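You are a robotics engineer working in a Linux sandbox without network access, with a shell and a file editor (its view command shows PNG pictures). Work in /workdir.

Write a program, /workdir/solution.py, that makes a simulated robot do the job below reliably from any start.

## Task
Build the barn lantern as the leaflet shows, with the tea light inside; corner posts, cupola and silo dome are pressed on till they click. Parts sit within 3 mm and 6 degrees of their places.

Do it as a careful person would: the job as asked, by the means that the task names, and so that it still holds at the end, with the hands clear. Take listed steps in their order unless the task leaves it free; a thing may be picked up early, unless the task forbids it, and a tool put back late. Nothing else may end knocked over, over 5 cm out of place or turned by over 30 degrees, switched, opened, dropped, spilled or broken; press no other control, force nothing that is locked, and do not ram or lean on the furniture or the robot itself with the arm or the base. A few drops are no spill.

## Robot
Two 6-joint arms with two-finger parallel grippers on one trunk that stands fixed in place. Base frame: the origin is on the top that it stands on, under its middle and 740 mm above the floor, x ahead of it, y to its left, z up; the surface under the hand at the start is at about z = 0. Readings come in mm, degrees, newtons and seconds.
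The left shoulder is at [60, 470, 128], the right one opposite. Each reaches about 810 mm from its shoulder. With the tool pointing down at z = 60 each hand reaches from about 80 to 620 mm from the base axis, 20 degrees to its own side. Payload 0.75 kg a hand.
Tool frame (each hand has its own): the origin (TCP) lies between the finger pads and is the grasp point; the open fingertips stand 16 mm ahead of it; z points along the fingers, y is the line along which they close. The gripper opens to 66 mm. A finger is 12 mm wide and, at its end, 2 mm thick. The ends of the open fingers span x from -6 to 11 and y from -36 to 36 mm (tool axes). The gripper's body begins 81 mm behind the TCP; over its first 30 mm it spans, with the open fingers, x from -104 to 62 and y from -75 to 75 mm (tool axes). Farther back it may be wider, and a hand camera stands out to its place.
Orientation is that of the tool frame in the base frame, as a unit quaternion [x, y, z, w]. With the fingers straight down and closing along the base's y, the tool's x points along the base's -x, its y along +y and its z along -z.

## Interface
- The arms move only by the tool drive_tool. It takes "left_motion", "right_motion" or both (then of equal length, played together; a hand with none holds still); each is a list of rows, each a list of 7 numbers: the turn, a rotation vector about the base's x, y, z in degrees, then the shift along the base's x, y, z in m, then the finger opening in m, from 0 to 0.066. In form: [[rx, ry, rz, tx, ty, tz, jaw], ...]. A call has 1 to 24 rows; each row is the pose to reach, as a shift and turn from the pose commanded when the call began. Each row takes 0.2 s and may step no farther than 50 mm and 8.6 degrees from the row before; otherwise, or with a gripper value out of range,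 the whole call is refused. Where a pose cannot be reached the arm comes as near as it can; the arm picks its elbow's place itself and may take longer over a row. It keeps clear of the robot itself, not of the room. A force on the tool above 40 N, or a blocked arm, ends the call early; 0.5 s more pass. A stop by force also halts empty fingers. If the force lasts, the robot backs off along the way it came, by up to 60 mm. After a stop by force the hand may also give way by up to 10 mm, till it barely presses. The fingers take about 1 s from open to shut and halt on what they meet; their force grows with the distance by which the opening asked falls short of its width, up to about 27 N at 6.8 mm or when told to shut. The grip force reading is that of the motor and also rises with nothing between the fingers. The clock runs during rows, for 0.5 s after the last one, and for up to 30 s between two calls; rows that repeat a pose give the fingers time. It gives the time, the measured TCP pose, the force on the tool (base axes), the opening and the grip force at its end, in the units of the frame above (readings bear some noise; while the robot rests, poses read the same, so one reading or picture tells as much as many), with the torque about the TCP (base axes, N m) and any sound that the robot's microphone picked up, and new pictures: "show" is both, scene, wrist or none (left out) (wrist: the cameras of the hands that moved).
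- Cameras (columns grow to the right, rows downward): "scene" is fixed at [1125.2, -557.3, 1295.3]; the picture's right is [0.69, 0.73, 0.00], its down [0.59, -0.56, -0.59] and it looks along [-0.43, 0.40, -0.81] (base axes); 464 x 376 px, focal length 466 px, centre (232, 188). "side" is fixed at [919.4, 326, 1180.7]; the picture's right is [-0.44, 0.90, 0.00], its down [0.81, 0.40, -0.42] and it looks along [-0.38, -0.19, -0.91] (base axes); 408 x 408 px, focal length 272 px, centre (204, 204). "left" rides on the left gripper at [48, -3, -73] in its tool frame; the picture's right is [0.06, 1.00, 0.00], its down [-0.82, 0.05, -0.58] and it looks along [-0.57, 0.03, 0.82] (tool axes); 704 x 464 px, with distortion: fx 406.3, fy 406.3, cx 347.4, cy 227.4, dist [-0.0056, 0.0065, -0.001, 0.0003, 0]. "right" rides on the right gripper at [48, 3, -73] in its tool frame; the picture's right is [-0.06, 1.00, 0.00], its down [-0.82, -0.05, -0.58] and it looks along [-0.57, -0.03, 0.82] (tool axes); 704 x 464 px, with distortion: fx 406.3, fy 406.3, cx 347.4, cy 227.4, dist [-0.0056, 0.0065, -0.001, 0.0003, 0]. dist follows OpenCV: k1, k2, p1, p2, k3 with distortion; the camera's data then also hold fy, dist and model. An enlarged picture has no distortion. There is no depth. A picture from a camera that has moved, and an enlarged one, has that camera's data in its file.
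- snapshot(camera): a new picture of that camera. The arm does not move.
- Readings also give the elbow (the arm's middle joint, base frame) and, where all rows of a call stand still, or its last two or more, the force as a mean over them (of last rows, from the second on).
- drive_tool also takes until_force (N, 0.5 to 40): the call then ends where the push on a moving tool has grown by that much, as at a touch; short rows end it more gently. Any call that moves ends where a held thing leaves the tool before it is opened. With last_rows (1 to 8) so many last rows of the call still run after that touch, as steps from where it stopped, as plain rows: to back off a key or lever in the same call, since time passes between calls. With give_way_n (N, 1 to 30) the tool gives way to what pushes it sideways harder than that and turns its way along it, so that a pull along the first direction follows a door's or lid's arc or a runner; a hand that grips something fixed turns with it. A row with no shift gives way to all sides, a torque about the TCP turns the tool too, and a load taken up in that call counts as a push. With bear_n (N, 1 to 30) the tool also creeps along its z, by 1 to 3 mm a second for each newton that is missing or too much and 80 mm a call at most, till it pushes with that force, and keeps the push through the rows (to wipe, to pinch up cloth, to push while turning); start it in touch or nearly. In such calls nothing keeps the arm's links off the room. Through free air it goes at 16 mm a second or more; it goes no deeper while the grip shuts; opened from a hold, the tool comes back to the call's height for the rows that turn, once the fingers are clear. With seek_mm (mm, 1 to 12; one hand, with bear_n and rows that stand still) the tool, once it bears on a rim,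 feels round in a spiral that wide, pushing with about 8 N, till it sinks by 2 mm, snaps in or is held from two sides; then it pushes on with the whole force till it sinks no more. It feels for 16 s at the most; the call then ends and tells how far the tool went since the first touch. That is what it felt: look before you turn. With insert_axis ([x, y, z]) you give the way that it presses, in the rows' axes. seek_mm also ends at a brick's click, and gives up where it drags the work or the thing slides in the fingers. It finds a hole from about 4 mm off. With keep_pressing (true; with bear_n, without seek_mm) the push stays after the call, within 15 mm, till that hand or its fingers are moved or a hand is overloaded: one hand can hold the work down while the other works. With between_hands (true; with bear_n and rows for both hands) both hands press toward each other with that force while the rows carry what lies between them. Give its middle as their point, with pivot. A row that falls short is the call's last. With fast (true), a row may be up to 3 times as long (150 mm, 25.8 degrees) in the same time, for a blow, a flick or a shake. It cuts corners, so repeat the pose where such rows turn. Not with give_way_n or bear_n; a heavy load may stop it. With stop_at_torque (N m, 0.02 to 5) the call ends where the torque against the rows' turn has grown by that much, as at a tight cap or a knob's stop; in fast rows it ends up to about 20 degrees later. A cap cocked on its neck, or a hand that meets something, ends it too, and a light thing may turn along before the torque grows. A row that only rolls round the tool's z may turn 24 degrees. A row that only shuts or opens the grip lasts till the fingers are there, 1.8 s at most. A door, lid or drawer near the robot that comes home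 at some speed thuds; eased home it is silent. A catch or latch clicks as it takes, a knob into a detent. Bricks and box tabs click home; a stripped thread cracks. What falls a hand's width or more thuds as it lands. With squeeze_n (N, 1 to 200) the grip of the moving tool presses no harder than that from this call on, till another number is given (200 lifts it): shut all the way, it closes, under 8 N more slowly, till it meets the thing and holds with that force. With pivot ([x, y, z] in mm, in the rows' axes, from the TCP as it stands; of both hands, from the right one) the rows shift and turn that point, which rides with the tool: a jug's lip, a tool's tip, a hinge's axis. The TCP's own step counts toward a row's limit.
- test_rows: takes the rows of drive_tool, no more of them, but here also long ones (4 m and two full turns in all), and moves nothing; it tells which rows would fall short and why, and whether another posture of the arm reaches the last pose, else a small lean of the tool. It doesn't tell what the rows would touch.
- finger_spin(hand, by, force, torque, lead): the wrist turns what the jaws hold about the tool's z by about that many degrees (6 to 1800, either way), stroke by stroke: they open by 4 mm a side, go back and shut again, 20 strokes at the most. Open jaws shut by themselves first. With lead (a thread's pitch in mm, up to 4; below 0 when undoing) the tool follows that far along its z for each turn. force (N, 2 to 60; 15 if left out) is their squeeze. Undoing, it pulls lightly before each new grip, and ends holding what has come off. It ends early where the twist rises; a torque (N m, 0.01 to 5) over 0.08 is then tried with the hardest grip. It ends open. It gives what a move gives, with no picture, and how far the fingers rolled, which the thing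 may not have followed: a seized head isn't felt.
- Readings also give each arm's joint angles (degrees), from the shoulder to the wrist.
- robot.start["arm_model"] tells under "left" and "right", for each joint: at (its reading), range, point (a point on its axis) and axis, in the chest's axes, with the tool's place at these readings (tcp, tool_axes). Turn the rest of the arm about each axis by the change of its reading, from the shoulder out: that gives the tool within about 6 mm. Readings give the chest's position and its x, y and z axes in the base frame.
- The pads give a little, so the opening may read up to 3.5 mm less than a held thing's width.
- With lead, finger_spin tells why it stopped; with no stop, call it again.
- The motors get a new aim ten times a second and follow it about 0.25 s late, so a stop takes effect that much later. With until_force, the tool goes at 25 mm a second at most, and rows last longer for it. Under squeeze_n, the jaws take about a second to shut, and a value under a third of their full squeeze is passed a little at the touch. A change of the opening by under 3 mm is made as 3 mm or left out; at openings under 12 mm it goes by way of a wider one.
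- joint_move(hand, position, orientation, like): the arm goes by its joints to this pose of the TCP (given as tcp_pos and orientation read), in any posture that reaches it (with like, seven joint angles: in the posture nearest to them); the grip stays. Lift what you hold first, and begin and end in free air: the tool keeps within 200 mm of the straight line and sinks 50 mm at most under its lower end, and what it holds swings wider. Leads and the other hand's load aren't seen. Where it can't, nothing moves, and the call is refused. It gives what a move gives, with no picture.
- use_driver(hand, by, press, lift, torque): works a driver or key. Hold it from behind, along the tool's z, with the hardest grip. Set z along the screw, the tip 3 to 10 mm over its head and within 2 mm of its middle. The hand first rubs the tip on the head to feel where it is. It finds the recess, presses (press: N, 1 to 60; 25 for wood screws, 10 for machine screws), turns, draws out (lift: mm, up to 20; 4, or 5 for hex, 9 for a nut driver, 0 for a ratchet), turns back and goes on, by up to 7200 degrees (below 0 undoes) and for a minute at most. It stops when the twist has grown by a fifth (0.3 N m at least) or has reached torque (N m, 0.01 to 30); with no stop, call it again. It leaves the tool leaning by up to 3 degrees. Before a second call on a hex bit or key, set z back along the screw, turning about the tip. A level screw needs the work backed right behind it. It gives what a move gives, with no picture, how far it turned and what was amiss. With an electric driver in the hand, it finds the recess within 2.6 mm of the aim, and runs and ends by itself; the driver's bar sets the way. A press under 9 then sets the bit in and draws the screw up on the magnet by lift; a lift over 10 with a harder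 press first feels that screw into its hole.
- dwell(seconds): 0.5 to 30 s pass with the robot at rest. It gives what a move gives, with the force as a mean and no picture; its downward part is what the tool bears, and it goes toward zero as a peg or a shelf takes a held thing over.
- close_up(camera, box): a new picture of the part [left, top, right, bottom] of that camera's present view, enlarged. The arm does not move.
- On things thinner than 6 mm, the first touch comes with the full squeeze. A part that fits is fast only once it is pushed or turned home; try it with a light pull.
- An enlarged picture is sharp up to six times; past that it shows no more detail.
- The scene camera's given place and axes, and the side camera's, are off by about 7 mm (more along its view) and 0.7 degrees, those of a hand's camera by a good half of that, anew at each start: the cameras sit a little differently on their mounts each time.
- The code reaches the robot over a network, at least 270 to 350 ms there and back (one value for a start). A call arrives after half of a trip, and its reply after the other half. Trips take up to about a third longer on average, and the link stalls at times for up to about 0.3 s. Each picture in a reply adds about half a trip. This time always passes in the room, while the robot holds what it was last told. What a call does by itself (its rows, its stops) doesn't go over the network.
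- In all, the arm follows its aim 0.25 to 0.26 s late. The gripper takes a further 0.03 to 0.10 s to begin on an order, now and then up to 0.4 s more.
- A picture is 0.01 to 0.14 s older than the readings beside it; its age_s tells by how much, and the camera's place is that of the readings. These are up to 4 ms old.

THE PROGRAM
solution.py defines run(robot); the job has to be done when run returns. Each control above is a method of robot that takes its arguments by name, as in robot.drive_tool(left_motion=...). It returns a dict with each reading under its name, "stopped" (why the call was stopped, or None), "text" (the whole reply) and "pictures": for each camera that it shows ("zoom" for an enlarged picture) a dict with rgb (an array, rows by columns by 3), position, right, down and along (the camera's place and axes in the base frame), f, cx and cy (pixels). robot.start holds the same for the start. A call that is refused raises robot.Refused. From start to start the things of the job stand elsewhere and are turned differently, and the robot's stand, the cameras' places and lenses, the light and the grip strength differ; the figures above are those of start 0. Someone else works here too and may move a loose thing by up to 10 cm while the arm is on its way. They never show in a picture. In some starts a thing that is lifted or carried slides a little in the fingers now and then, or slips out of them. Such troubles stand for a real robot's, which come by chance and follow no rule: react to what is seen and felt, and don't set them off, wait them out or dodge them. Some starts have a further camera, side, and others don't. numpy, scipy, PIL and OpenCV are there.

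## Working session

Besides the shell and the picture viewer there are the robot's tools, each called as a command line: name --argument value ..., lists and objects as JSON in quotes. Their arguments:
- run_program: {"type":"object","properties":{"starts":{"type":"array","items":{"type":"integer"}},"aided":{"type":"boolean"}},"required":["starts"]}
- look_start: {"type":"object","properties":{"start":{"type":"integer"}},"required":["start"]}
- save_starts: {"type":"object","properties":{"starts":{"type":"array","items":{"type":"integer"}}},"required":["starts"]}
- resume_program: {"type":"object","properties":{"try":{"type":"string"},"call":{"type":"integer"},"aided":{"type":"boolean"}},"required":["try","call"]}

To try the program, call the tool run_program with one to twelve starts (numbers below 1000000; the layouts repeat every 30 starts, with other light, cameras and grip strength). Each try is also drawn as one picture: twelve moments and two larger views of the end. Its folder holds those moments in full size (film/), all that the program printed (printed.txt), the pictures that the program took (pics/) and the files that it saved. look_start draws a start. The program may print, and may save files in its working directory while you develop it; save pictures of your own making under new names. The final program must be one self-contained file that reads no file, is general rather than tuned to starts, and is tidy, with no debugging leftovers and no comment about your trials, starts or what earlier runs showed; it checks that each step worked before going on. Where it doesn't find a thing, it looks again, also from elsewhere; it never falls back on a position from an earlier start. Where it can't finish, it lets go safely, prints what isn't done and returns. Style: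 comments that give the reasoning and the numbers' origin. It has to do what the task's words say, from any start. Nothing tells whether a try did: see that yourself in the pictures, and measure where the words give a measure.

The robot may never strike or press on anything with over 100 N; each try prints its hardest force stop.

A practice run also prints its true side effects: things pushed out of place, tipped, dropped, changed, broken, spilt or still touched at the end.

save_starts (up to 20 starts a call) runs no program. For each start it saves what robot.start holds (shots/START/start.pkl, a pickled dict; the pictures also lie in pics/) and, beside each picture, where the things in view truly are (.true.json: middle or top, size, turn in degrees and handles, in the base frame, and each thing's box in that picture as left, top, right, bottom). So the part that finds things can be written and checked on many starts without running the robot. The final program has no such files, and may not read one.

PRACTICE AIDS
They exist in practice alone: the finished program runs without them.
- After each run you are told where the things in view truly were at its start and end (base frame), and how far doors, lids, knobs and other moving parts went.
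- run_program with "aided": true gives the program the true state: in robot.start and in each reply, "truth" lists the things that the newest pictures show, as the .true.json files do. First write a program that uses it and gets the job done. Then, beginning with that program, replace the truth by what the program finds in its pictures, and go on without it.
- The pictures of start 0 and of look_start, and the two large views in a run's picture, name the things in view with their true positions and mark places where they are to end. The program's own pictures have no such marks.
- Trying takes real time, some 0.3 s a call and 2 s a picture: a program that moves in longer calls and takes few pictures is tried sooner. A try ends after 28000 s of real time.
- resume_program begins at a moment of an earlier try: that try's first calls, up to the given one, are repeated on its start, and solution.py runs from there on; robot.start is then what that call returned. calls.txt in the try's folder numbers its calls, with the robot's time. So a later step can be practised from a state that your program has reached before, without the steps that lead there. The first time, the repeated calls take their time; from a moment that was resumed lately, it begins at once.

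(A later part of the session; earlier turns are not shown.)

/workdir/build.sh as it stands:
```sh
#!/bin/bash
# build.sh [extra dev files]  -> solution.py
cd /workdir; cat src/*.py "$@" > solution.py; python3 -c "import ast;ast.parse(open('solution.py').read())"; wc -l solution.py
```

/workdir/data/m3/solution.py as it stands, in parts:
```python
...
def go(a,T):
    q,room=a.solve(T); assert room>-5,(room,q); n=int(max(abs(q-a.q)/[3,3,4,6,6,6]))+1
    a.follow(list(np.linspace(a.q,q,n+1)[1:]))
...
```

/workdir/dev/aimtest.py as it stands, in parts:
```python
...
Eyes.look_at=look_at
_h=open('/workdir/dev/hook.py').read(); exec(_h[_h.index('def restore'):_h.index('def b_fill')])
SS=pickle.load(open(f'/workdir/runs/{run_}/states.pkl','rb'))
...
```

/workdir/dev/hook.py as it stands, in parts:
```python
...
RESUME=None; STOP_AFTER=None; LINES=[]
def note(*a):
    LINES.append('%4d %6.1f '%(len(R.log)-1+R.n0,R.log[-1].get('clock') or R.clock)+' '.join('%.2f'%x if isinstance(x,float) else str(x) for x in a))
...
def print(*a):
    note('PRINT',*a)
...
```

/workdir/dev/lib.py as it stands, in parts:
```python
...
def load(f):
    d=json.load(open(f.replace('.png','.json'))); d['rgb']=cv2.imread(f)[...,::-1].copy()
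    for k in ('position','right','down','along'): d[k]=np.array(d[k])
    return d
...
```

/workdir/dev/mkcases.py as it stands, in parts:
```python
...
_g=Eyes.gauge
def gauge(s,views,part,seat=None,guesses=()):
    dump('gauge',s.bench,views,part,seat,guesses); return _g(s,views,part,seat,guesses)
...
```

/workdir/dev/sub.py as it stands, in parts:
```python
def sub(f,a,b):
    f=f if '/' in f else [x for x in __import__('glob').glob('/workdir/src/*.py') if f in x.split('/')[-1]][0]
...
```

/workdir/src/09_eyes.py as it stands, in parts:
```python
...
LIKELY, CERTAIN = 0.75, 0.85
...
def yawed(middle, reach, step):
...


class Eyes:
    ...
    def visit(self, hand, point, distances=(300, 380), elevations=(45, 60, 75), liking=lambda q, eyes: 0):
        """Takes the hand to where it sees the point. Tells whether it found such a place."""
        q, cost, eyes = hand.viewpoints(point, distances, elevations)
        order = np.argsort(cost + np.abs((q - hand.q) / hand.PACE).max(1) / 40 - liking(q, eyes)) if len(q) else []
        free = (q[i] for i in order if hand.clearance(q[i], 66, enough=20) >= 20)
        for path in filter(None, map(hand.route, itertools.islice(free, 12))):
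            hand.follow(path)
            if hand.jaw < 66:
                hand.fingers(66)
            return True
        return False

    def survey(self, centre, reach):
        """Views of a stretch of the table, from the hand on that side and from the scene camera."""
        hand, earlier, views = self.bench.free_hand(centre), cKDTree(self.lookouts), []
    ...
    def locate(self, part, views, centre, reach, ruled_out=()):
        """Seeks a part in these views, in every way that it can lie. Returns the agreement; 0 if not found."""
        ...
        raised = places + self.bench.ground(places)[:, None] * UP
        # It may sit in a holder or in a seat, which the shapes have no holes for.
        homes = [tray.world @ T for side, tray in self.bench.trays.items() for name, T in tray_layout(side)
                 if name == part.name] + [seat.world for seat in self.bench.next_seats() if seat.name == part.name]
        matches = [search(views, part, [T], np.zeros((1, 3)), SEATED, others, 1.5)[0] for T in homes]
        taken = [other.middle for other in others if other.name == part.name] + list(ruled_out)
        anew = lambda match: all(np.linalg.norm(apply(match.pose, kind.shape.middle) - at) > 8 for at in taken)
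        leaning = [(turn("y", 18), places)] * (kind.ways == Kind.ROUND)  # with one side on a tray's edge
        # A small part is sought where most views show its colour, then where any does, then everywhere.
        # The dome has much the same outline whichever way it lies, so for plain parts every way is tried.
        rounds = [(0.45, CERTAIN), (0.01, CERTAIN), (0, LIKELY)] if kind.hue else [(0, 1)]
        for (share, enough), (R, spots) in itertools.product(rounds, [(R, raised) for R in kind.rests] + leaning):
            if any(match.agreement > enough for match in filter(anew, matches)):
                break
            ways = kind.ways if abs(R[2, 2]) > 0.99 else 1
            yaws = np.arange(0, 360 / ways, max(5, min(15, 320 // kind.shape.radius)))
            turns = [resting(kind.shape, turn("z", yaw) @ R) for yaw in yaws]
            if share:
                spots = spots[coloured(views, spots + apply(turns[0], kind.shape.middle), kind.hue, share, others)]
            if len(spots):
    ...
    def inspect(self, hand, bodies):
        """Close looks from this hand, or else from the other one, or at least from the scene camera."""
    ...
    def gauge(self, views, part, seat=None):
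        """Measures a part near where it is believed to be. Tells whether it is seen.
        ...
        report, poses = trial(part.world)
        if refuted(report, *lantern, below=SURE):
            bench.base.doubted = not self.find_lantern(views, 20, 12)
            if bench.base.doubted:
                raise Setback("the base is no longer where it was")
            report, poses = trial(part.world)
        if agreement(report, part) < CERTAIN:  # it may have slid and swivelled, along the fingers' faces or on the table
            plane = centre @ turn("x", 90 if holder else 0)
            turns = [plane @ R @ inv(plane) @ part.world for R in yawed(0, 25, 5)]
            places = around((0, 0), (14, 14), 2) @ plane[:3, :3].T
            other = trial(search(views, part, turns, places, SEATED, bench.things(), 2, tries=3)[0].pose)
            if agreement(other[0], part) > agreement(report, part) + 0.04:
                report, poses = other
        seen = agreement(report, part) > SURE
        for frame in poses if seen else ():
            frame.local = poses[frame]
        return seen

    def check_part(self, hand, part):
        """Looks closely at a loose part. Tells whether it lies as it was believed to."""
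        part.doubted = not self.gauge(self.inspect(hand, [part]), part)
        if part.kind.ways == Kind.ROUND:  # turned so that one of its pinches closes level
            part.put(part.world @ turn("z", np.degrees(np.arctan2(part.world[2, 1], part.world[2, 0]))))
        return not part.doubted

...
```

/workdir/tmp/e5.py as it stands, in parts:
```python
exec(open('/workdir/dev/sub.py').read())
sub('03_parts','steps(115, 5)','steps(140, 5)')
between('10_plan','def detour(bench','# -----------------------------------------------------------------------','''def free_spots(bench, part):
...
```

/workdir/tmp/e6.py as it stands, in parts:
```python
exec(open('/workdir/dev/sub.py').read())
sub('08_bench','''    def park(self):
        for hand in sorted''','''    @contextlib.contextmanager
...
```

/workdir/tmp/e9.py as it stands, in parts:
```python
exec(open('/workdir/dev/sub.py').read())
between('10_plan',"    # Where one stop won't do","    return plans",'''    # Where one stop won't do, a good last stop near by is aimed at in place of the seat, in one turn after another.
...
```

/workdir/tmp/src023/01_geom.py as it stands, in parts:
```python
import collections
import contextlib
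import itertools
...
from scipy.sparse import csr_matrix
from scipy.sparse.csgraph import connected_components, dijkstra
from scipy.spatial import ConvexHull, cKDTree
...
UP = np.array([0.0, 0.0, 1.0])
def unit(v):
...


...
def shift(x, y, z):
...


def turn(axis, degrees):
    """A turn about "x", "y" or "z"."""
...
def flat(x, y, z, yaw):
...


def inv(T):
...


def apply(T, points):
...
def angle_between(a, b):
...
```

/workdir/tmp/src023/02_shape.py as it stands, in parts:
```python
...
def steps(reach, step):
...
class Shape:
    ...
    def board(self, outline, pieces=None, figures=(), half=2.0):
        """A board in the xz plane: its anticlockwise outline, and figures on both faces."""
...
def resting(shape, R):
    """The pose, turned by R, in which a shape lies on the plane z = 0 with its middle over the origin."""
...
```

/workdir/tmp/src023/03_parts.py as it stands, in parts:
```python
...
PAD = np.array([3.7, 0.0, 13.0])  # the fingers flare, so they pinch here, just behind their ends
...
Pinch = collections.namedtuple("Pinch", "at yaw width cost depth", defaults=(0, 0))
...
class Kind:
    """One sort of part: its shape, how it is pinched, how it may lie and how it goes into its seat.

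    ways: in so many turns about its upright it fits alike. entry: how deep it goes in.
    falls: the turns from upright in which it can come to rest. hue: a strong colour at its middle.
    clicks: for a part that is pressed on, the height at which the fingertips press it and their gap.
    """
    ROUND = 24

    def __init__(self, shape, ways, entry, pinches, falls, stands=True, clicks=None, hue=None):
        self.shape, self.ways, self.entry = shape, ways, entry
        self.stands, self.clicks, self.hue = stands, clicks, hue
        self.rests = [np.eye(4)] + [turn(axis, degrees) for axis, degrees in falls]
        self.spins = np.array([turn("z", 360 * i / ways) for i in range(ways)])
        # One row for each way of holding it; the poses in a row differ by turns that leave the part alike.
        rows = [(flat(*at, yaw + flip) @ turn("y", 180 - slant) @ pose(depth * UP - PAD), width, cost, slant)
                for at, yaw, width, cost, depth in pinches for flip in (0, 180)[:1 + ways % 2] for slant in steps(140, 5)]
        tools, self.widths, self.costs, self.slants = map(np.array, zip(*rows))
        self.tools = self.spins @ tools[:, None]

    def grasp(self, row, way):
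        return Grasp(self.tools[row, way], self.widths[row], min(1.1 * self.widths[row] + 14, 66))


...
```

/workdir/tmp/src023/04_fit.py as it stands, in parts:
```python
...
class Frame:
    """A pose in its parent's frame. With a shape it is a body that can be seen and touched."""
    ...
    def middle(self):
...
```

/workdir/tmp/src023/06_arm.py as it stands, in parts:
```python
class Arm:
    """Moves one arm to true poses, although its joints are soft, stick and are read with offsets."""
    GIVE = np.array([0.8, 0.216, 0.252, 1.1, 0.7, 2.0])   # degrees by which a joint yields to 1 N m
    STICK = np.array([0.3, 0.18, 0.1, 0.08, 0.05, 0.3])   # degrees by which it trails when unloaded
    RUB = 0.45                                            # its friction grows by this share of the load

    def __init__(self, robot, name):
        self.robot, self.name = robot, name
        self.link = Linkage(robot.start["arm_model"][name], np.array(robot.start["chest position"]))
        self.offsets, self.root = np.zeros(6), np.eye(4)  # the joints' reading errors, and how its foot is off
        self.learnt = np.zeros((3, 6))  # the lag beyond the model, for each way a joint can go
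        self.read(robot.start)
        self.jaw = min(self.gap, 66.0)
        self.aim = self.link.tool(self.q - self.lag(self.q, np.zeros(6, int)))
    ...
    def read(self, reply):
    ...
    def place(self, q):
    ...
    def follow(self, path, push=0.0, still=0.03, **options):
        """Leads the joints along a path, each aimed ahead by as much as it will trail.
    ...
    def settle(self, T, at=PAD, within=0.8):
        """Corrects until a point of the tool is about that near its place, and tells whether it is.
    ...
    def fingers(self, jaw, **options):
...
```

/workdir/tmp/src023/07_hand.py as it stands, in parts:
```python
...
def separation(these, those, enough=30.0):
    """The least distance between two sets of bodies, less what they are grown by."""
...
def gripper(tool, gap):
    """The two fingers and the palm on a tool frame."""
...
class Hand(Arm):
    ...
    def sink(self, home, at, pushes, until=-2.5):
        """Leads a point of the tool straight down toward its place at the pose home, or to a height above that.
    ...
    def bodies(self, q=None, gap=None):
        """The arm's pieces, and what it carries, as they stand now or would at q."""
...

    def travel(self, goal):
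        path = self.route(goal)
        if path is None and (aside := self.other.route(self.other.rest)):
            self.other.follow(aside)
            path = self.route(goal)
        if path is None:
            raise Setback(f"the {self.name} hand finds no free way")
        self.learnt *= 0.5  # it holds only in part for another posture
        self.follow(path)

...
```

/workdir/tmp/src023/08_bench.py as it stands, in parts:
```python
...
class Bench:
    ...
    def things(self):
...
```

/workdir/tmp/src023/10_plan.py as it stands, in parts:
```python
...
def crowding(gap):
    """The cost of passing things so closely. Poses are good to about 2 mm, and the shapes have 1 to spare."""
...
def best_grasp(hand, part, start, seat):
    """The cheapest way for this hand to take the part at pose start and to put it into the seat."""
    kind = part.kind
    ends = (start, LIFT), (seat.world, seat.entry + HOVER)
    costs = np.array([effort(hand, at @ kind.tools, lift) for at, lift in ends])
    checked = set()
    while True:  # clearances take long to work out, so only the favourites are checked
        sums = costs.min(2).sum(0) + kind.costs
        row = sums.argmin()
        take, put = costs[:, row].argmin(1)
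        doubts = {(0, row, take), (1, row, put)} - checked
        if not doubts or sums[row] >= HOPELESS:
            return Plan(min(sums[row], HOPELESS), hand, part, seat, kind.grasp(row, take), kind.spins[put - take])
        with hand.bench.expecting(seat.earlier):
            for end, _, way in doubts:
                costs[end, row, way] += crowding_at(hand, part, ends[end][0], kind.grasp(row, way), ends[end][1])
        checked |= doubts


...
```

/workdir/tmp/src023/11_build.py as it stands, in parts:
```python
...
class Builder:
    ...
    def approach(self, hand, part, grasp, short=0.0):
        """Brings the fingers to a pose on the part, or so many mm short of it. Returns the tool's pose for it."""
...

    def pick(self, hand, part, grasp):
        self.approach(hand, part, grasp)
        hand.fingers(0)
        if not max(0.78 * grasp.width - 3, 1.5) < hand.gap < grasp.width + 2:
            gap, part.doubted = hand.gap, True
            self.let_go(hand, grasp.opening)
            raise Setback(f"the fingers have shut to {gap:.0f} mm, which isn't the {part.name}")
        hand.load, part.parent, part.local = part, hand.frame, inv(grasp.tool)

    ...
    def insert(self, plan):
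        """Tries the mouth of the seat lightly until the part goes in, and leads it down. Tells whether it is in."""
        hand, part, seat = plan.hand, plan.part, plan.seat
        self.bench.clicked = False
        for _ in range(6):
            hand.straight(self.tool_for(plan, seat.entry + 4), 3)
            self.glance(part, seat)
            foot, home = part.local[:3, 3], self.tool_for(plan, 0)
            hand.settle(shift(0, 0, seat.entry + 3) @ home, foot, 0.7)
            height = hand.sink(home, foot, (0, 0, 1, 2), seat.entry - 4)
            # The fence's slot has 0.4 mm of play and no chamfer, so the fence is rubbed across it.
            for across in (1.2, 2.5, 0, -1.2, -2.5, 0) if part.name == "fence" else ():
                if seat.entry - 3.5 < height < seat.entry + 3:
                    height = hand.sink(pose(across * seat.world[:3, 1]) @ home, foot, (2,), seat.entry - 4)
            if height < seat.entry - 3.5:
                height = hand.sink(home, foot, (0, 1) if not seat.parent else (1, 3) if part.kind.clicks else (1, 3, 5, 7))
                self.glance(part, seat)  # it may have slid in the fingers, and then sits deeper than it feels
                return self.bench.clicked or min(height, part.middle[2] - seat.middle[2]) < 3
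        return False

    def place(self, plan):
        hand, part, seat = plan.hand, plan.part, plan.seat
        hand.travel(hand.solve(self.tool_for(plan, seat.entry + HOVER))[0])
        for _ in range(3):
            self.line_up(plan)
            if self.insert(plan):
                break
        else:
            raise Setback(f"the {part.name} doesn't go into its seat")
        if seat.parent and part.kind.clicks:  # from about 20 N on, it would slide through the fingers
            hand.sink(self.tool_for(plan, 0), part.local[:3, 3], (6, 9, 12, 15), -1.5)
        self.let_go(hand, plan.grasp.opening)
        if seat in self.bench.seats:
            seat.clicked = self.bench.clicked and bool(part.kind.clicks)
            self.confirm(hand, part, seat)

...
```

```bash
tail -8 /tmp/bash_jobs.1000/c0d91fc51cfc/stdout
```

```text
022_start14 roof 0.94 55s t0|silo 0.91 37s t0|vane 0.91 1s t1|tea  0.92 2s t0|dome 0.81 12s t1|cupo 0.87 32s t75 379MB
023_start18 roof 0.82 57s t0|silo 0.91 37s t1|vane 0.90 1s t1|tea  0.92 2s t1|dome 0.80 13s BAD12 t178|cupo 0.85 32s t76 369MB
022_start16 roof 0.93 58s t0|silo 0.92 38s t89|vane 0.87 2s t100|tea  0.95 2s t1|dome 0.88 13s t14|cupo 0.76 31s t75 391MB
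023_start30 roof 0.92 60s t0|silo 0.90 40s t0|vane 0.76 3s t1|tea  0.92 2s t1|dome 0.89 13s t15|cupo 0.90 33s t74 375MB
022_start19 roof 0.95 59s t0|silo 0.91 40s t0|vane 0.82 5s t1|tea  0.93 2s t1|dome 0.79 14s t0|cupo 0.89 33s t76 392MB
023_start35 roof 0.89 55s t0|silo 0.90 38s t1|vane 0.85 7s t1|tea  0.95 2s t1|dome 0.85 13s t19|cupo 0.91 33s t75 396MB
023_start3 roof 0.86 64s t0|silo 0.90 44s t1|vane 0.90 3s t1|tea  0.94 3s t0|dome 0.75 15s t2|cupo 0.80 36s t77 434MB
023_start37 roof 0.85 62s t0|silo 0.88 42s t0|vane 0.89 4s t1|tea  0.94 3s t1|dome 0.89 15s t16|cupo 0.86 33s t74 414MB
```

```bash
cd /workdir && python3 - <<'E'
exec(open('dev/sub.py').read())
sub('src/09_eyes.py','''        # The dome has much the same outline whichever way it lies, so for plain parts every way is tried.
        rounds = [(0.45, CERTAIN), (0.01, CERTAIN), (0, LIKELY)] if kind.hue else [(0, 1)]
''','''        # The dome has much the same outline whichever way it lies, so on a small stretch every way is tried.
        rounds = [(0.45, CERTAIN), (0.01, CERTAIN), (0, LIKELY)] if kind.hue else [(0, CERTAIN if max(reach) > 150 else 1)]
''')
sub('src/09_eyes.py','''        """Looks closely at a loose part. Tells whether it lies as it was believed to."""
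        part.doubted = not self.gauge(self.inspect(hand, [part]), part)
''','''        """Looks closely how a loose part lies. Tells whether it is about where it was believed to be."""
        views = self.inspect(hand, [part])
        seen = self.gauge(views, part) or (self.locate(part, views, part.middle, (21, 21)) > LIKELY and self.gauge(views, part))
        part.known, part.doubted = True, not seen
''')
sub('src/09_eyes.py','''            turns = [plane @ R @ inv(plane) @ part.world for R in yawed(0, 25, 5)]
''','''            swivels = yawed(0, 25, 5) + [turn("x", skew) for skew in (-15, -10, -5, 5, 10, 15) if holder]
            turns = [plane @ R @ inv(plane) @ part.world for R in swivels]
''')
sub('src/06_arm.py','''                return True
            self.follow([goal])
''','''                return True
            if self.force[2] > 18:  # it rests on something; friction alone shows as 10 N at most in this direction
                break
            self.follow([goal])
''')
sub('src/11_build.py','''        self.approach(hand, part, grasp)
        hand.fingers(0)
''','''        T = self.approach(hand, part, grasp)
        hand.fingers(0)
        if np.linalg.norm((apply(inv(T) @ hand.tool, PAD) - PAD)[::2]) > 3:  # a sticking joint has given way meanwhile
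            hand.fingers(grasp.opening)
            hand.settle(T)
            hand.fingers(0)
''')
sub('src/11_build.py','''                return self.bench.clicked or min(height, part.middle[2] - seat.middle[2]) < 3
''','''                grounded = separation(hand.bodies()[:2], [self.bench.base]) < 1  # then it slips in when it is let go
                return self.bench.clicked or grounded or min(height, part.middle[2] - seat.middle[2]) < 3
''')
E
cp tmp/src023/01_geom.py /tmp/x; sed -i 's/def gauge(s,views,part,seat=None,guesses=()):/def gauge(s,views,part,seat=None):/; s/dump(.gauge.,s.bench,views,part,seat,guesses); return _g(s,views,part,seat,guesses)/dump("gauge",s.bench,views,part,seat); return _g(s,views,part,seat)/' dev/mkcases.py; export OMP_NUM_THREADS=1; (python3 dev/mkcases.py /workdir/tmp/src023 023_start35 & python3 dev/mkcases.py /workdir/tmp/src023 023_start37; wait); python3 dev/bench.py v 023_start35 "name=='vane'"
```

```text
diverged 273 (276, 'drive_tool', 'close_up')
diverged 787 (790, 'drive_tool', 'close_up')
diverged 1059 (1062, 'drive_tool', 'close_up')
diverged 1136 (1141, 'drive_tool', 'close_up')
023_start37 66 1273 1292
diverged 656 (659, 'drive_tool', 'close_up')
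Setback: the vane is not to be seen in the fingers.
Setback: the vane is not to be seen in the fingers.
023_start35 75 1213 1233
6 cases, cpu 7 median [1.01 0.43 0.34]
35 883 vane H v6 True ag 0.86 n 801 lan 0.92 n2911 e0 [ 1. -0. -5.] e [-1. 0.4 0.3] base [0. 0.1 0.1] z 35.4 3s
35 909 vane H v6 True ag 0.86 n 835 lan 0.92 n2999 e0 [ 2. -0. -5.] e [-0.7 0.5 0.1] base [ 0.3 0. -0.1] z 31.2 3s
35 998 vane H v6 True ag 0.88 n 811 lan 0.93 n2459 e0 [ 1. 1. -2.] e [-0.5 0.6 0. ] base [ 0.1 0. -0. ] z 26.9 1s
35 1003 vane H v4 True ag 0.88 n 538 lan 0.95 n1498 e0 [-1. 0. 1.] e [-1. -0.1 0.7] base [ 0.3 0. -0.2] z 17.0 0s
35 1016 vane H v4 True ag 0.88 n 550 lan 0.95 n1562 e0 [-1. 0. -0.] e [-1. 0.1 -0.4] base [0. 0. 0.] z 0.1 0s
35 1023 vane - v4 True ag 0.88 n 716 lan 0.96 n1991 e0 [-2. 0. -0.] e [-1.5 0.6 -0.5] base [ 0. -0.5 -0.1] z -0.1 0s
```

```bash
cd /workdir && ls runs/022_start4/ov_* | tail -3; ls runs/022_start14/ov_* | tail -3; python3 - <<'E'
import cv2,glob,numpy as np
a=sorted(glob.glob('/workdir/runs/022_start4/ov_*roof*'))[1]; b=sorted(glob.glob('/workdir/runs/022_start14/ov_*roof*'))[1]
A,B=cv2.imread(a),cv2.imread(b); print(a,b,A.shape,B.shape)
cv2.imwrite('/workdir/tmp/a.png',np.vstack([A[:,:1408],B[:,:1408]]))
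E
cat dev/slides.py; python3 dev/slides.py 022; python3 dev/slides.py 023
```

```text
runs/022_start4/ov_1305_fence.jpg
runs/022_start4/ov_1313_vane.jpg
runs/022_start4/ov_1321_fence.jpg
runs/022_start14/ov_1217_fence.jpg
runs/022_start14/ov_1224_vane.jpg
runs/022_start14/ov_1234_fence.jpg
/workdir/runs/022_start4/ov_0870_roof.jpg /workdir/runs/022_start14/ov_0803_roof.jpg (464, 2112, 3) (464, 2112, 3)
import sys,re,glob
for f in sorted(sum([glob.glob('runs/%s*/notes.txt'%a) for a in sys.argv[1:]],[])):
    held=False; out=[]
    for l in open(f):
        if 'picked' in l and 'base' not in l: held=True; k=0
        if 'DONE' in l or 'STEP' in l or 'CARRY' in l: held=False
        if 'STOP' in l: out.append('%s STOP%s'%(l.split()[0],'-left' if 'left the tool' in l else ''))
        m=re.search(r'gauge (.*?) +(FAILED )?ag.*chg \[(.*?)\]',l)
        if m and held:
            v=[float(x) for x in m.group(3).split()]; k+=1
            if (max(map(abs,v[:3]))>2.4 or abs(v[4])>5) and ' v4 ' not in l: out.append('%s %s#%d[%.0f %.1f r%.0f]'%(l.split()[0],m.group(1),k,v[0],v[2],v[4]))
    print(f.split('/')[1],'; '.join(out))
022_start13 
022_start14 163 tea light#1[-1 -3.8 r-0]; 223 post#1[-1 2.5 r4]; 483 side wall#1[3 4.0 r0]; 920 vane#1[0 3.9 r-1]; 1101 dome#1[0 3.5 r-1]
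022_start16 846 roof#1[-1 3.3 r4]; 1065 vane#1[0 -3.5 r-0]
022_start19 490 side wall#1[0 -3.3 r0]
022_start4 804 door wall#1[-0 4.9 r1]; 992 vane#1[-1 -3.7 r-1]; 1184 dome#1[2 4.2 r2]
022_start6 528 side wall#1[2 2.9 r0]
023_start11 169 tea light#1[-3 -5.1 r-0]
023_start17 
023_start18 878 STOP; 1012 vane#1[0 -3.8 r-0]; 1130 dome#1[1 -4.4 r1]
023_start3 1114 dome#1[2 4.0 r-0]
023_start30 560 side wall#1[-1 -4.2 r-0]
023_start35 228 post#1[-1 -3.5 r-0]; 922 vane#3[0 -4.9 r1]
023_start37 672 door wall#1[1 4.7 r-0]; 745 rear wall#1[-4 6.8 r0]; 822 roof#1[-2 3.3 r-1]; 1032 vane#1[-3 3.5 r1]
023_start9 
```

View /workdir/tmp/a.png

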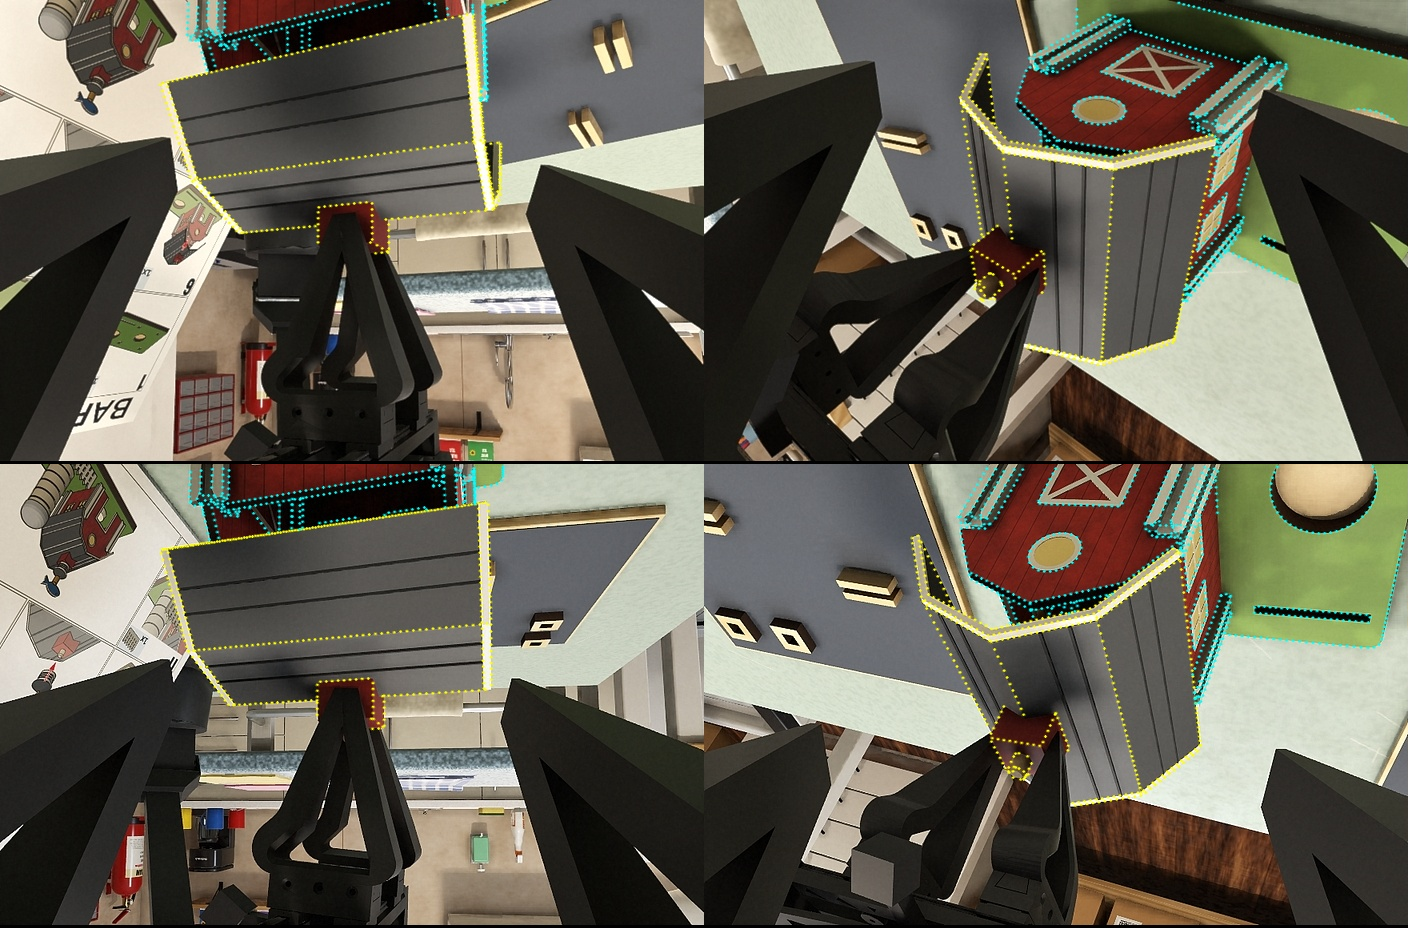

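```bash
cd /workdir && tail -12 src/01_geom.py; cat src/02_shape.py src/05_kin.py; ./build.sh; python3 - <<'E'
import ast,re
s=open('/workdir/solution.py').read(); t=ast.parse(s)
names=[n.name for n in ast.walk(t) if isinstance(n,(ast.FunctionDef,ast.ClassDef))]+[a.asname or a.name for n in ast.walk(t) if isinstance(n,(ast.Import,ast.ImportFrom)) for a in n.names]
names+=[n.id for n in ast.walk(t) if isinstance(n,ast.Name) and isinstance(n.ctx,ast.Store)]+[n.attr for n in ast.walk(t) if isinstance(n,ast.Attribute) and isinstance(n.ctx,ast.Store)]
used={n.id for n in ast.walk(t) if isinstance(n,ast.Name) and isinstance(n.ctx,ast.Load)}|{n.attr for n in ast.walk(t) if isinstance(n,ast.Attribute) and isinstance(n.ctx,ast.Load)}
print(sorted(set(names)-used))
for f in ast.walk(t):
    if isinstance(f,ast.FunctionDef):
        u={n.id for n in ast.walk(f) if isinstance(n,ast.Name) and isinstance(n.ctx,ast.Load)}
        x=[a.arg for a in f.args.args if a.arg not in u]+[n.id for n in ast.walk(f) if isinstance(n,ast.Name) and isinstance(n.ctx,ast.Store) and n.id not in u and n.id!='_']
        if x: print(f.name,x)
print([(i+1,len(l)) for i,l in enumerate(s.split('\n')) if len(l)>120])
E
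```

```text
def angle_between(a, b):
    return np.degrees(np.arccos(np.clip(unit(a) @ unit(b), -1, 1)))


def yaw_of(T):
    return np.degrees(np.arctan2(T[1, 0], T[0, 0]))


def wrap(degrees):
    return (degrees + 180) % 360 - 180


# ----------------------------------------------------------------------------
# Shapes: the lines that a camera sees, and convex pieces that hide or collide
# ----------------------------------------------------------------------------

def circle(r, x=0.0, y=0.0, n=40):
    a = np.arange(n) * 2 * np.pi / n
    return np.c_[x + r * np.cos(a), y + r * np.sin(a)]


def oblong(w, h, x=0.0, y=0.0):
    return np.array([(-1, -1), (1, -1), (1, 1), (-1, 1)]) * (w / 2, h / 2) + (x, y)


def span(x0, x1, y0, y1):
    return oblong(x1 - x0, y1 - y0, (x0 + x1) / 2, (y0 + y1) / 2)


def mirrored(half):
    """A closed outline from its right half, given from the bottom up."""
    return np.array(list(half) + [(-x, z) for x, z in half[::-1] if x > 0], float)


def lattice(*axes):
    return np.stack(np.meshgrid(*axes, indexing="ij"), -1).reshape(-1, len(axes)).astype(float)


def steps(reach, step):
    return step * np.arange(-round(reach / step), round(reach / step) + 1)


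class Shape:
    CREASE = np.cos(np.radians(20))  # a flatter bend shows only as an outline

    def __init__(self):
        self.lines = np.zeros((0, 13))  # two ends, two face normals, 1 for a crease or paint
        self.pieces = []                # the corners of each convex piece

    def draw(self, a, b, n1, n2, crease=None):
        a, b, n1, n2 = np.broadcast_arrays(*np.atleast_2d(a, b, n1, n2))
        crease = (n1 * n2).sum(1) < self.CREASE if crease is None else np.full(len(a), crease)
        self.lines = np.vstack([self.lines, np.c_[a, b, n1, n2, crease]])

    def paint(self, outline, T):
        """A figure in the xy plane of T that is seen from its +z side."""
        P = apply(T, np.c_[outline, np.zeros(len(outline))])
        self.draw(P, np.roll(P, -1, 0), T[:3, 2], T[:3, 2], True)

    def loft(self, *levels, T=np.eye(4), drawn=True, solid=True, crease=None):
        """The convex piece through outlines given as (outline, height)."""
        points = apply(T, np.vstack([np.c_[o, np.full(len(o), z)] for o, z in levels]))
        if solid:
            self.pieces.append(points)
        if drawn:
            hull = ConvexHull(points)
            normals = hull.equations[:, :3]
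            bent = (normals[:, None] * normals[hull.neighbors]).sum(2) < 0.99999
            i, k = np.nonzero(bent & (hull.neighbors > np.arange(len(normals))[:, None]))
            self.draw(points[hull.simplices[i, k - 1]], points[hull.simplices[i, k - 2]],
                      normals[i], normals[hull.neighbors[i, k]], crease)

    def prism(self, outline, low, high, **options):
        self.loft((outline, low), (outline, high), **options)

    def lathe(self, *profile, crease=None):
        """A convex turned piece about z; the profile lists (radius, height)."""
        self.loft(*[(circle(r), z) for r, z in profile], solid=False, crease=crease)
        self.loft(*[(circle(r, n=16), z) for r, z in profile], drawn=False)

    def ring(self, r, z):
        P = np.c_[circle(r), np.full(40, z)]
        self.draw(P, np.roll(P, -1, 0), unit(P * (1, 1, 0)), unit(P * (1, 1, 0)), True)

    def board(self, outline, pieces=None, figures=(), half=2.0):
        """A board in the xz plane: its anticlockwise outline, and figures on both faces."""
        P = np.insert(np.asarray(outline, float), 1, 0.0, axis=1)
        Q, y = np.roll(P, -1, 0), np.array([0, 1.0, 0])
        normals = unit(np.cross(Q - P, -y))
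        self.draw(P - half * y, P + half * y, np.roll(normals, 1, 0), normals)
        for side in (-y, y):
            self.draw(P + half * side, Q + half * side, normals, side)
        for piece in pieces or [outline]:
            self.prism(piece, -half, half, T=turn("x", 90), drawn=False)
        for figure, side in itertools.product(figures, (-1, 1)):
            self.paint(figure * (1, side), turn("x", 90 * side) @ shift(0, 0, half))

    def finish(self, spacing=5.0):
        """Works out the pieces' planes, and a cloud of points on them that lie so far apart."""
        hulls = [ConvexHull(piece) for piece in self.pieces]
        planes = [np.unique(hull.equations.round(4), axis=0) for hull in hulls]
        for i, (faces, piece) in enumerate(zip(planes, self.pieces)):
            if np.ptp(piece, axis=0).min() > 80:  # planes along a big piece's edges keep distances true there
                normals = unit([a[:3] + b[:3] for a, b in itertools.combinations(faces, 2) if a[:3] @ b[:3] > -0.9])
                planes[i] = np.vstack([faces, np.c_[normals, -(piece @ normals.T).max(0)]])
        self.planes, self.first = np.vstack(planes), np.cumsum([0] + [len(p) for p in planes[:-1]])
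        self.corners = np.vstack(self.pieces)
        self.low, self.high = self.corners.min(0), self.corners.max(0)
        self.middle = (self.low + self.high) / 2
        self.radius = np.linalg.norm(self.corners - self.middle, axis=1).max()
        cloud = [self.corners]
        for triangle in np.vstack([hull.points[hull.simplices] for hull in hulls]):
            shares = lattice(*[np.linspace(0, 1, int(np.ptp(triangle, axis=0).max() / spacing) + 2)] * 2)
            cloud.append(triangle[0] + shares[shares.sum(1) < 1.001] @ (triangle[1:] - triangle[0]))
        cloud = np.vstack(cloud)
        self.cloud = cloud[np.unique(np.round(cloud / spacing) @ (1, 1e3, 1e6), return_index=True)[1]]
        return self

    def distance(self, points):
        """How far points lie outside (never too much; below 0 inside)."""
        d = np.maximum(self.low - points, points - self.high).max(1)
        near = d < 20 + self.radius / 5
        if near.any():
            beyond = points[near] @ self.planes[:, :3].T + self.planes[:, 3]
            d[near] = np.maximum(d[near], np.maximum.reduceat(beyond, self.first, axis=1).min(1))
        return d

    def hides(self, points, eye, grow):
        """Which points have the shape, grown by so much, between them and the eye."""
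        hidden = np.zeros(len(points), bool)
        ray = eye - points
        t = np.clip(((self.middle - points) * ray).sum(1) / (ray * ray).sum(1), 0, 1)
        near = np.linalg.norm(points + t[:, None] * ray - self.middle, axis=1) < self.radius + 2 * abs(grow)
        if near.any():
            out = points[near] @ self.planes[:, :3].T + (self.planes[:, 3] - grow)
            rate = ray[near] @ self.planes[:, :3].T
            cross = -out / np.where(np.abs(rate) < 1e-9, 1e-9, rate)
            enter = np.maximum.reduceat(np.where(rate < -1e-9, cross, 0), self.first, axis=1)
            leave = np.minimum.reduceat(np.where(rate >= -1e-9, cross, 1), self.first, axis=1)
            housing = 1 - 25 / np.linalg.norm(ray[near], axis=1, keepdims=True)  # a camera's own hides nothing
            hidden[near] = (np.maximum(enter, 0) < np.minimum(leave, housing)).any(1)
        return hidden


def joined(members):
    """One shape to look for, made of several that are given as (shape, pose)."""
    whole = Shape()
    for shape, T in members:
        L, R = shape.lines, T[:3, :3].T
        moved = np.c_[apply(T, L[:, :3]), apply(T, L[:, 3:6]), L[:, 6:9] @ R, L[:, 9:12] @ R, L[:, 12]]
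        whole.lines = np.vstack([whole.lines, moved])
        whole.pieces += [apply(T, piece) for piece in shape.pieces]
    return whole.finish(50)


def resting(shape, R):
    """The pose, turned by R, in which a shape lies on the plane z = 0 with its middle over the origin."""
    return shift(*-apply(R, shape.middle)[:2], -apply(R, shape.corners)[:, 2].min()) @ R


# ----------------------------------------------------------------------------
# The arm's kinematics
# ----------------------------------------------------------------------------

class Linkage:
    """Shoulder turn, shoulder, elbow, forearm roll, wrist bend and wrist roll of one arm.

    The angles are those of a right arm; the left arm reads its three rolls the other way.
    """
    REAL = [0, 1, 3, 4, 5, 6]  # the third of the seven joints read is a dummy

    def __init__(self, model, chest):
        points = np.array(model["point"]) + chest
        self.shoulder = points[1]
        self.upper = np.linalg.norm(points[3] - points[1])
        self.fore = np.linalg.norm(points[5] - points[3])
        self.hand = np.linalg.norm(np.array(model["tcp"]) + chest - points[5])
        s = np.sign(model["axis"][0][2])
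        self.signs = np.array([s, 1, 1, s, 1, s])
        self.limits = np.array(model["range"], float)[self.REAL]
        self.crook = np.degrees(np.arctan2(60, 300))  # the elbow sits 60 mm off the 300 mm upper arm

    def to_reading(self, q):
        return np.insert(q * self.signs, 2, 0.0).tolist()

    def links(self, q):
        """Frames of the shoulder, the elbow, the wrist and the tool."""
        shoulder = pose(self.shoulder) @ turn("z", q[0]) @ turn("y", q[1] + self.crook - 90)
        elbow = shoulder @ shift(self.upper, 0, 0) @ turn("y", q[2] - self.crook) @ turn("x", q[3])
        wrist = elbow @ shift(self.fore, 0, 0) @ turn("y", q[4])
        return shoulder, elbow, wrist, wrist @ turn("x", q[5]) @ shift(self.hand, 0, 0) @ turn("y", 90)

    def tool(self, q):
        return self.links(q)[3]

    def torques(self, q, force=(0, 0, 0), at=(0, 0, 0)):
        """Joint torques in N m from the arm's weight, and from a force at a point of the tool."""
        shoulder, elbow, wrist, tool = self.links(q)
        axes = np.array([UP, shoulder[:3, 1], shoulder[:3, 1], elbow[:3, 0], wrist[:3, 1], wrist[:3, 0]])
        pivots = np.repeat([shoulder[:3, 3], elbow[:3, 3], wrist[:3, 3]], 2, axis=0)
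        loads = [(elbow[:3, 3], -6 * UP, 2), (wrist[:3, 3], -3 * UP, 3), (apply(wrist, (70, 0, 0)), -5.4 * UP, 6),
                 (apply(tool, at), force, 6)]
        return sum((np.arange(6) < n) * (np.cross(p - pivots, f) * axes).sum(1) for p, f, n in loads) / 1000

    def solve(self, T):
        """Joint angles for tool poses (elbow up, wrist bent downward), and their room in degrees.

        The room is the least distance from a joint's limit, a stretched elbow or a straight wrist.
        """
        w = T[..., :3, 3] - self.hand * T[..., :3, 2] - self.shoulder
        azimuth, r = np.arctan2(w[..., 1], w[..., 0]), np.hypot(w[..., 0], w[..., 1])
        d = np.hypot(r, w[..., 2])
        cosine = (d * d - self.upper ** 2 - self.fore ** 2) / (2 * self.upper * self.fore)
        bend = np.arccos(np.clip(cosine, -1, 1))
        lean = np.arctan2(r, w[..., 2]) - np.arctan2(self.fore * np.sin(bend), self.upper + self.fore * np.cos(bend))
        ca, sa, cp, sp = np.cos(azimuth), np.sin(azimuth), np.sin(lean + bend), -np.cos(lean + bend)
        forearm = np.stack([ca * cp, sa * cp, -sp, -sa, ca, 0 * ca, ca * sp, sa * sp, cp], -1)
        M = forearm.reshape(T[..., :3, :3].shape) @ T[..., :3, :3]  # the tool's axes, seen from the forearm
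        q = np.degrees(np.stack([azimuth, lean, bend, np.arctan2(M[..., 1, 2], -M[..., 2, 2]),
                                 np.arccos(np.clip(M[..., 0, 2], -1, 1)), np.arctan2(M[..., 0, 1], -M[..., 0, 0])], -1))
        q = q + (0, -self.crook, self.crook, 0, 0, 0)
        room = np.minimum(q - self.limits[:, 0], self.limits[:, 1] - q).min(-1)
        room = np.minimum(room, np.minimum(np.degrees(bend), q[..., 4]) - 15)
        return q, np.where(cosine > 1, -15 - 100 * (cosine - 1), room)
2247 solution.py
['_', 'angle_between', 'connected_components']
visit ['self']
fit_mount ['self']
look_at ['self']
let_go ['self']
tool_for ['self']
liking ['q']
liking ['q']
[(420, 122), (429, 121), (455, 121), (1253, 122), (1453, 123), (1596, 121), (1612, 128), (1745, 122), (1835, 121), (1880, 129), (1945, 124), (2049, 123)]
```

```bash
cd /workdir && for n in 420 429 455 1253 1453 1596 1612 1745 1835 1880 1945 2049; do sed -n ${n}p solution.py; done; cat dev/lib.py dev/sub.py
```

```text
                for at, yaw, width, cost, depth in pinches for flip in (0, 180)[:1 + ways % 2] for slant in steps(140, 5)]
    pinches = [Pinch((0, 0, deep), 0, 4)] + [Pinch((x, 0, shallow), 0, 4, 0.5 + abs(x) / 40) for x in (0, -aside, aside)]
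    "silo": Kind(silo_shape(), Kind.ROUND, 8, [Pinch((0, 0, 76), 0, 42), Pinch((0, 0, 62), 0, 42, 0.3, 6)], [("y", 90)]),
        return [self.table, *self.expected] + [t for t in self.things() if all(t is not hand.load for hand in self.hands)]
        rounds = [(0.45, CERTAIN), (0.01, CERTAIN), (0, LIKELY)] if kind.hue else [(0, CERTAIN if max(reach) > 150 else 1)]
        if agreement(report, part) < CERTAIN:  # it may have slid and swivelled, along the fingers' faces or on the table
        seen = self.gauge(views, part) or (self.locate(part, views, part.middle, (21, 21)) > LIKELY and self.gauge(views, part))
    tools = np.array([spin @ flat(0, 0, height, 45) @ turn("y", 180 - slant) @ shift(-PAD[0] - 4 * np.sign(slant), 0, -16)
    turns = [resting(kind.shape, turn("z", yaw) @ R) for R in kind.rests[1 - kind.stands:3] for yaw in range(0, 360, 30)]
                known[row, way] += crowding(separation(gripper(Frame(seat.world @ grasp.tool), grasp.opening), seat.earlier, 12))
        graph = csr_matrix((np.r_[care * weights, prices], (np.r_[i, [goal] * len(ends)], np.r_[j, ends])), (goal + 1,) * 2)
                height = hand.sink(home, foot, (0, 1) if not seat.parent else (1, 3) if part.kind.clicks else (1, 3, 5, 7))
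import glob,sys,pickle,json,os,time
for _f in sorted(glob.glob('/workdir/src/*.py')): exec(compile(open(_f).read(),_f,'exec'),globals())
np.set_printoptions(precision=2,suppress=True,linewidth=200)
def load(f):
    d=json.load(open(f.replace('.png','.json'))); d['rgb']=cv2.imread(f)[...,::-1].copy()
    for k in ('position','right','down','along'): d[k]=np.array(d[k])
    return d
def loadlog(run):
    """log entries with their pictures"""
    L=pickle.load(open(run+'/log.pkl','rb'))
    files=sorted(glob.glob(run+'/pics/*.png')); js=[(f,json.load(open(f.replace('.png','.json')))) for f in files]; used=set()
    for e in L:
        for c,p in e['pics'].items():
            for f,j in js:
                if f not in used and f.endswith(c+'.png') and np.allclose(j['position'],p['position']) and abs(j['cx']-p['cx'])<.01 and abs(j['cy']-p['cy'])<.01 and abs(j.get('age_s',0)-p.get('age_s',0))<1e-6:
                    p['file']=f; used.add(f); break
    return L
def tcp(e,h): return pose(e[h+'_tcp_pos'],Rotation.from_quat(e[h+'_orientation']).as_matrix())
def draw(view,seen,bodies=(),s=1.0,col=(0,255,255),spacing=4):
    im=cv2.resize(view.rgb[...,::-1],None,fx=s,fy=s,interpolation=cv2.INTER_CUBIC)
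    for b in seen:
        P,uv,n=view.outline(b,bodies,spacing,2000)
        for u in (uv+.5)*s-.5: cv2.circle(im,tuple(int(round(a*16)) for a in u),10,col,-1,cv2.LINE_AA,4)
    return im
sys.path.insert(0,'/workdir'); from mont import mont
def plot(series,w=500,h=260,title=''):
    """series: list of (x,y,mode)"""
    im=np.full((h,w,3),255,'u1'); X=np.concatenate([np.asarray(s[0],float) for s in series]); Y=np.concatenate([np.asarray(s[1],float) for s in series])
    x0,x1,y0,y1=X.min(),X.max()+1e-9,Y.min(),Y.max()+1e-9; cols=[(200,0,0),(0,0,220),(0,150,0),(200,0,200),(0,160,200),(0,0,0)]
    for i,s in enumerate(series):
        P=np.c_[45+(np.asarray(s[0])-x0)/(x1-x0)*(w-55),h-20-(np.asarray(s[1])-y0)/(y1-y0)*(h-35)].round().astype(int)
        if len(s)<3: cv2.polylines(im,[P],0,cols[i%6],1,cv2.LINE_AA)
        for p in P: cv2.circle(im,tuple(p.tolist()),2,cols[i%6],-1)
    for f in np.linspace(0,1,5):
        cv2.putText(im,'%.3g'%(y0+f*(y1-y0)),(0,int(h-17-f*(h-35))),0,.35,(0,0,0)); cv2.putText(im,'%.3g'%(x0+f*(x1-x0)),(int(35+f*(w-65)),h-4),0,.35,(0,0,0))
    cv2.putText(im,title,(w//2-40,11),0,.4,(0,0,0)); return im
def hulls(view,bodies,im=None,s=1.0,col=(0,255,255)):
    if im is None: im=cv2.resize(view.rgb[...,::-1],None,fx=s,fy=s,interpolation=cv2.INTER_CUBIC)
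    for b in bodies:
        for p in b.shape.pieces: cv2.polylines(im,[cv2.convexHull((np.clip(view.project(apply(b.world,p)),-3000,3000)*s).astype(np.int32))],1,col,1,cv2.LINE_AA)
    return im
def sub(f,a,b):
    f=f if '/' in f else [x for x in __import__('glob').glob('/workdir/src/*.py') if f in x.split('/')[-1]][0]
    s=open(f).read(); assert s.count(a)==1,(f,a,s.count(a)); open(f,'w').write(s.replace(a,b))
def between(f,a,z,b):
    f=f if '/' in f else [x for x in __import__('glob').glob('/workdir/src/*.py') if f in x.split('/')[-1]][0]
    s=open(f).read(); assert s.count(a)==1,(f,a,s.count(a)); i=s.index(a); j=s.index(z,i+1) if z else len(s); open(f,'w').write(s[:i]+b+s[j:])
```

```bash
cd /workdir && python3 - <<'E'
exec(open('dev/sub.py').read())
sub('01_geom','import collections\n','''"""Builds the barn lantern in the leaflet's order, with two soft arms.

The hands are some degrees from where they are read, and the seats take a part only from 2 mm off or less.
So nothing is done blind:

- Every thing is known as a shape, and is found by fitting the shape's lines to the edges in pictures.
- Looks at the lantern's base from many postures tell how each arm's readings are off.
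- The base is moved to where both hands reach it.
- One hand holds a part over its seat, while the other one looks at both from the side. The part is then
  lowered by feel, pressed till it clicks if it is of that kind, let go, and measured in its seat.
- Whatever isn't as expected raises a Setback, which leads to a fresh look round and a new plan.
"""

import collections
''')
sub('01_geom','connected_components, dijkstra','dijkstra')
sub('01_geom','''def angle_between(a, b):
    return np.degrees(np.arccos(np.clip(unit(a) @ unit(b), -1, 1)))


''','')
ab='def angle_between(a,b): return np.degrees(np.arccos(np.clip(unit(a)@unit(b),-1,1)))\n'
sub('dev/hook.py','def note(*a):',ab+'def note(*a):'); sub('dev/lib.py','def load(f):',ab+'def load(f):')
sub('03_parts','''                for at, yaw, width, cost, depth in pinches for flip in (0, 180)[:1 + ways % 2] for slant in steps(140, 5)]
''','''                for at, yaw, width, cost, depth in pinches
                for flip in (0, 180)[:1 + ways % 2] for slant in steps(140, 5)]
''')
sub('03_parts','''    pinches = [Pinch((0, 0, deep), 0, 4)] + [Pinch((x, 0, shallow), 0, 4, 0.5 + abs(x) / 40) for x in (0, -aside, aside)]
''','''    """A 4 mm board. It is pinched at the height deep, or else at the height shallow, there also to one side."""
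    pinches = [Pinch((0, 0, deep), 0, 4)]
    pinches += [Pinch((x, 0, shallow), 0, 4, 0.5 + abs(x) / 40) for x in (0, -aside, aside)]
''')
sub('03_parts','''Pinch((0, 0, 62), 0, 42, 0.3, 6)], [("y", 90)]),''','''Pinch((0, 0, 62), 0, 42, 0.3, 6)],
                 [("y", 90)]),''')
sub('03_parts','''    falls: the turns from upright in which it can come to rest. hue: a strong colour at its middle.
''','''    falls: the turns from upright in which it can come to rest. stands: it needs no holder.
    hue: a strong colour at its middle, in degrees.
''')
sub('08_bench','''        return [self.table, *self.expected] + [t for t in self.things() if all(t is not hand.load for hand in self.hands)]
''','''        loads = [hand.load for hand in self.hands]
        return [self.table, *self.expected] + [thing for thing in self.things() if thing not in loads]
''')
sub('09_eyes','''        # A small part is sought where most views show its colour, then where any does, then everywhere.
        # The dome has much the same outline whichever way it lies, so on a small stretch every way is tried.
        rounds = [(0.45, CERTAIN), (0.01, CERTAIN), (0, LIKELY)] if kind.hue else [(0, CERTAIN if max(reach) > 150 else 1)]
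''','''        if kind.hue:  # it is sought where most views show its colour, then where any does, then everywhere
            rounds = [(0.45, CERTAIN), (0.01, CERTAIN), (0, LIKELY)]
        else:         # the dome's outline is much the same whichever way it lies, so a near search tries them all
            rounds = [(0, CERTAIN if max(reach) > 150 else 1)]
''')
sub('09_eyes','''  # it may have slid and swivelled, along the fingers' faces or on the table''','''  # it may have slid and swivelled, in the fingers or on the table''')
sub('09_eyes','''        seen = self.gauge(views, part) or (self.locate(part, views, part.middle, (21, 21)) > LIKELY and self.gauge(views, part))
''','''        seen = self.gauge(views, part)
        if not seen and self.locate(part, views, part.middle, (21, 21)) > LIKELY:
            seen = self.gauge(views, part)
''')
sub('10_plan','''    tools = np.array([spin @ flat(0, 0, height, 45) @ turn("y", 180 - slant) @ shift(-PAD[0] - 4 * np.sign(slant), 0, -16)
                      for spin in part.kind.spins for slant in steps(40, 5)])
''','''    touches = [turn("y", 180 - slant) @ shift(-PAD[0] - 4 * np.sign(slant), 0, -16) for slant in steps(40, 5)]
    tools = np.array([spin @ flat(0, 0, height, 45) @ touch for spin in part.kind.spins for touch in touches])
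''')
sub('10_plan','''    kind = part.kind
    turns = [resting(kind.shape, turn("z", yaw) @ R) for R in kind.rests[1 - kind.stands:3] for yaw in range(0, 360, 30)]
''','''    kind = part.kind
    rests = kind.rests[0 if kind.stands else 1:3]
    turns = [resting(kind.shape, turn("z", yaw) @ R) for R in rests for yaw in range(0, 360, 30)]
''')
sub('10_plan','''                known[row, way] += crowding(separation(gripper(Frame(seat.world @ grasp.tool), grasp.opening), seat.earlier, 12))
''','''                fingers = gripper(Frame(seat.world @ grasp.tool), grasp.opening)
                known[row, way] += crowding(separation(fingers, seat.earlier, 12))
''')
sub('10_plan','''        graph = csr_matrix((np.r_[care * weights, prices], (np.r_[i, [goal] * len(ends)], np.r_[j, ends])), (goal + 1,) * 2)
        return dijkstra(graph, False, goal, True)
''','''        pairs = np.r_[i, [goal] * len(ends)], np.r_[j, ends]
        graph = csr_matrix((np.r_[care * weights, prices], pairs), (goal + 1, goal + 1))
        return dijkstra(graph, directed=False, indices=goal, return_predecessors=True)
''')
sub('11_build','''                height = hand.sink(home, foot, (0, 1) if not seat.parent else (1, 3) if part.kind.clicks else (1, 3, 5, 7))
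''','''                pushes = (0, 1) if not seat.parent else (1, 3) if part.kind.clicks else (1, 3, 5, 7)
                height = hand.sink(home, foot, pushes)
''')
sub('05_kin','''        loads = [(elbow[:3, 3], -6 * UP, 2),''','''        # Each load's place, its force and how many joints bear it; the weights are those that explain the sag.
        loads = [(elbow[:3, 3], -6 * UP, 2),''')
sub('06_arm','''    """Moves one arm to true poses, although its joints are soft, stick and are read with offsets."""
''','''    """Moves one arm to true poses, although its joints are soft, stick and are read with offsets.

    The joints' figures come from comparing their aims with their readings, free and under load.
    """
''')
sub('07_hand','''    def travel(self, goal):
''','''    def travel(self, goal):
        """Goes to these joint angles; the other hand makes way if it has to."""
''')
sub('11_build','''    def pick(self, hand, part, grasp):
''','''    def pick(self, hand, part, grasp):
        """Pinches a part. The gap reads up to a fifth less than its width, as the pads and the fingers give."""
''')
sub('11_build','''    def place(self, plan):
''','''    def place(self, plan):
        """Takes the held part to its seat or to a spot on the way, sets it in and lets go."""
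''')
E
./build.sh dev/hook.py; mkdir -p tmp/src024; cp src/* tmp/src024/; rm -rf runs/021_*/film
```

```text
2396 solution.py
```

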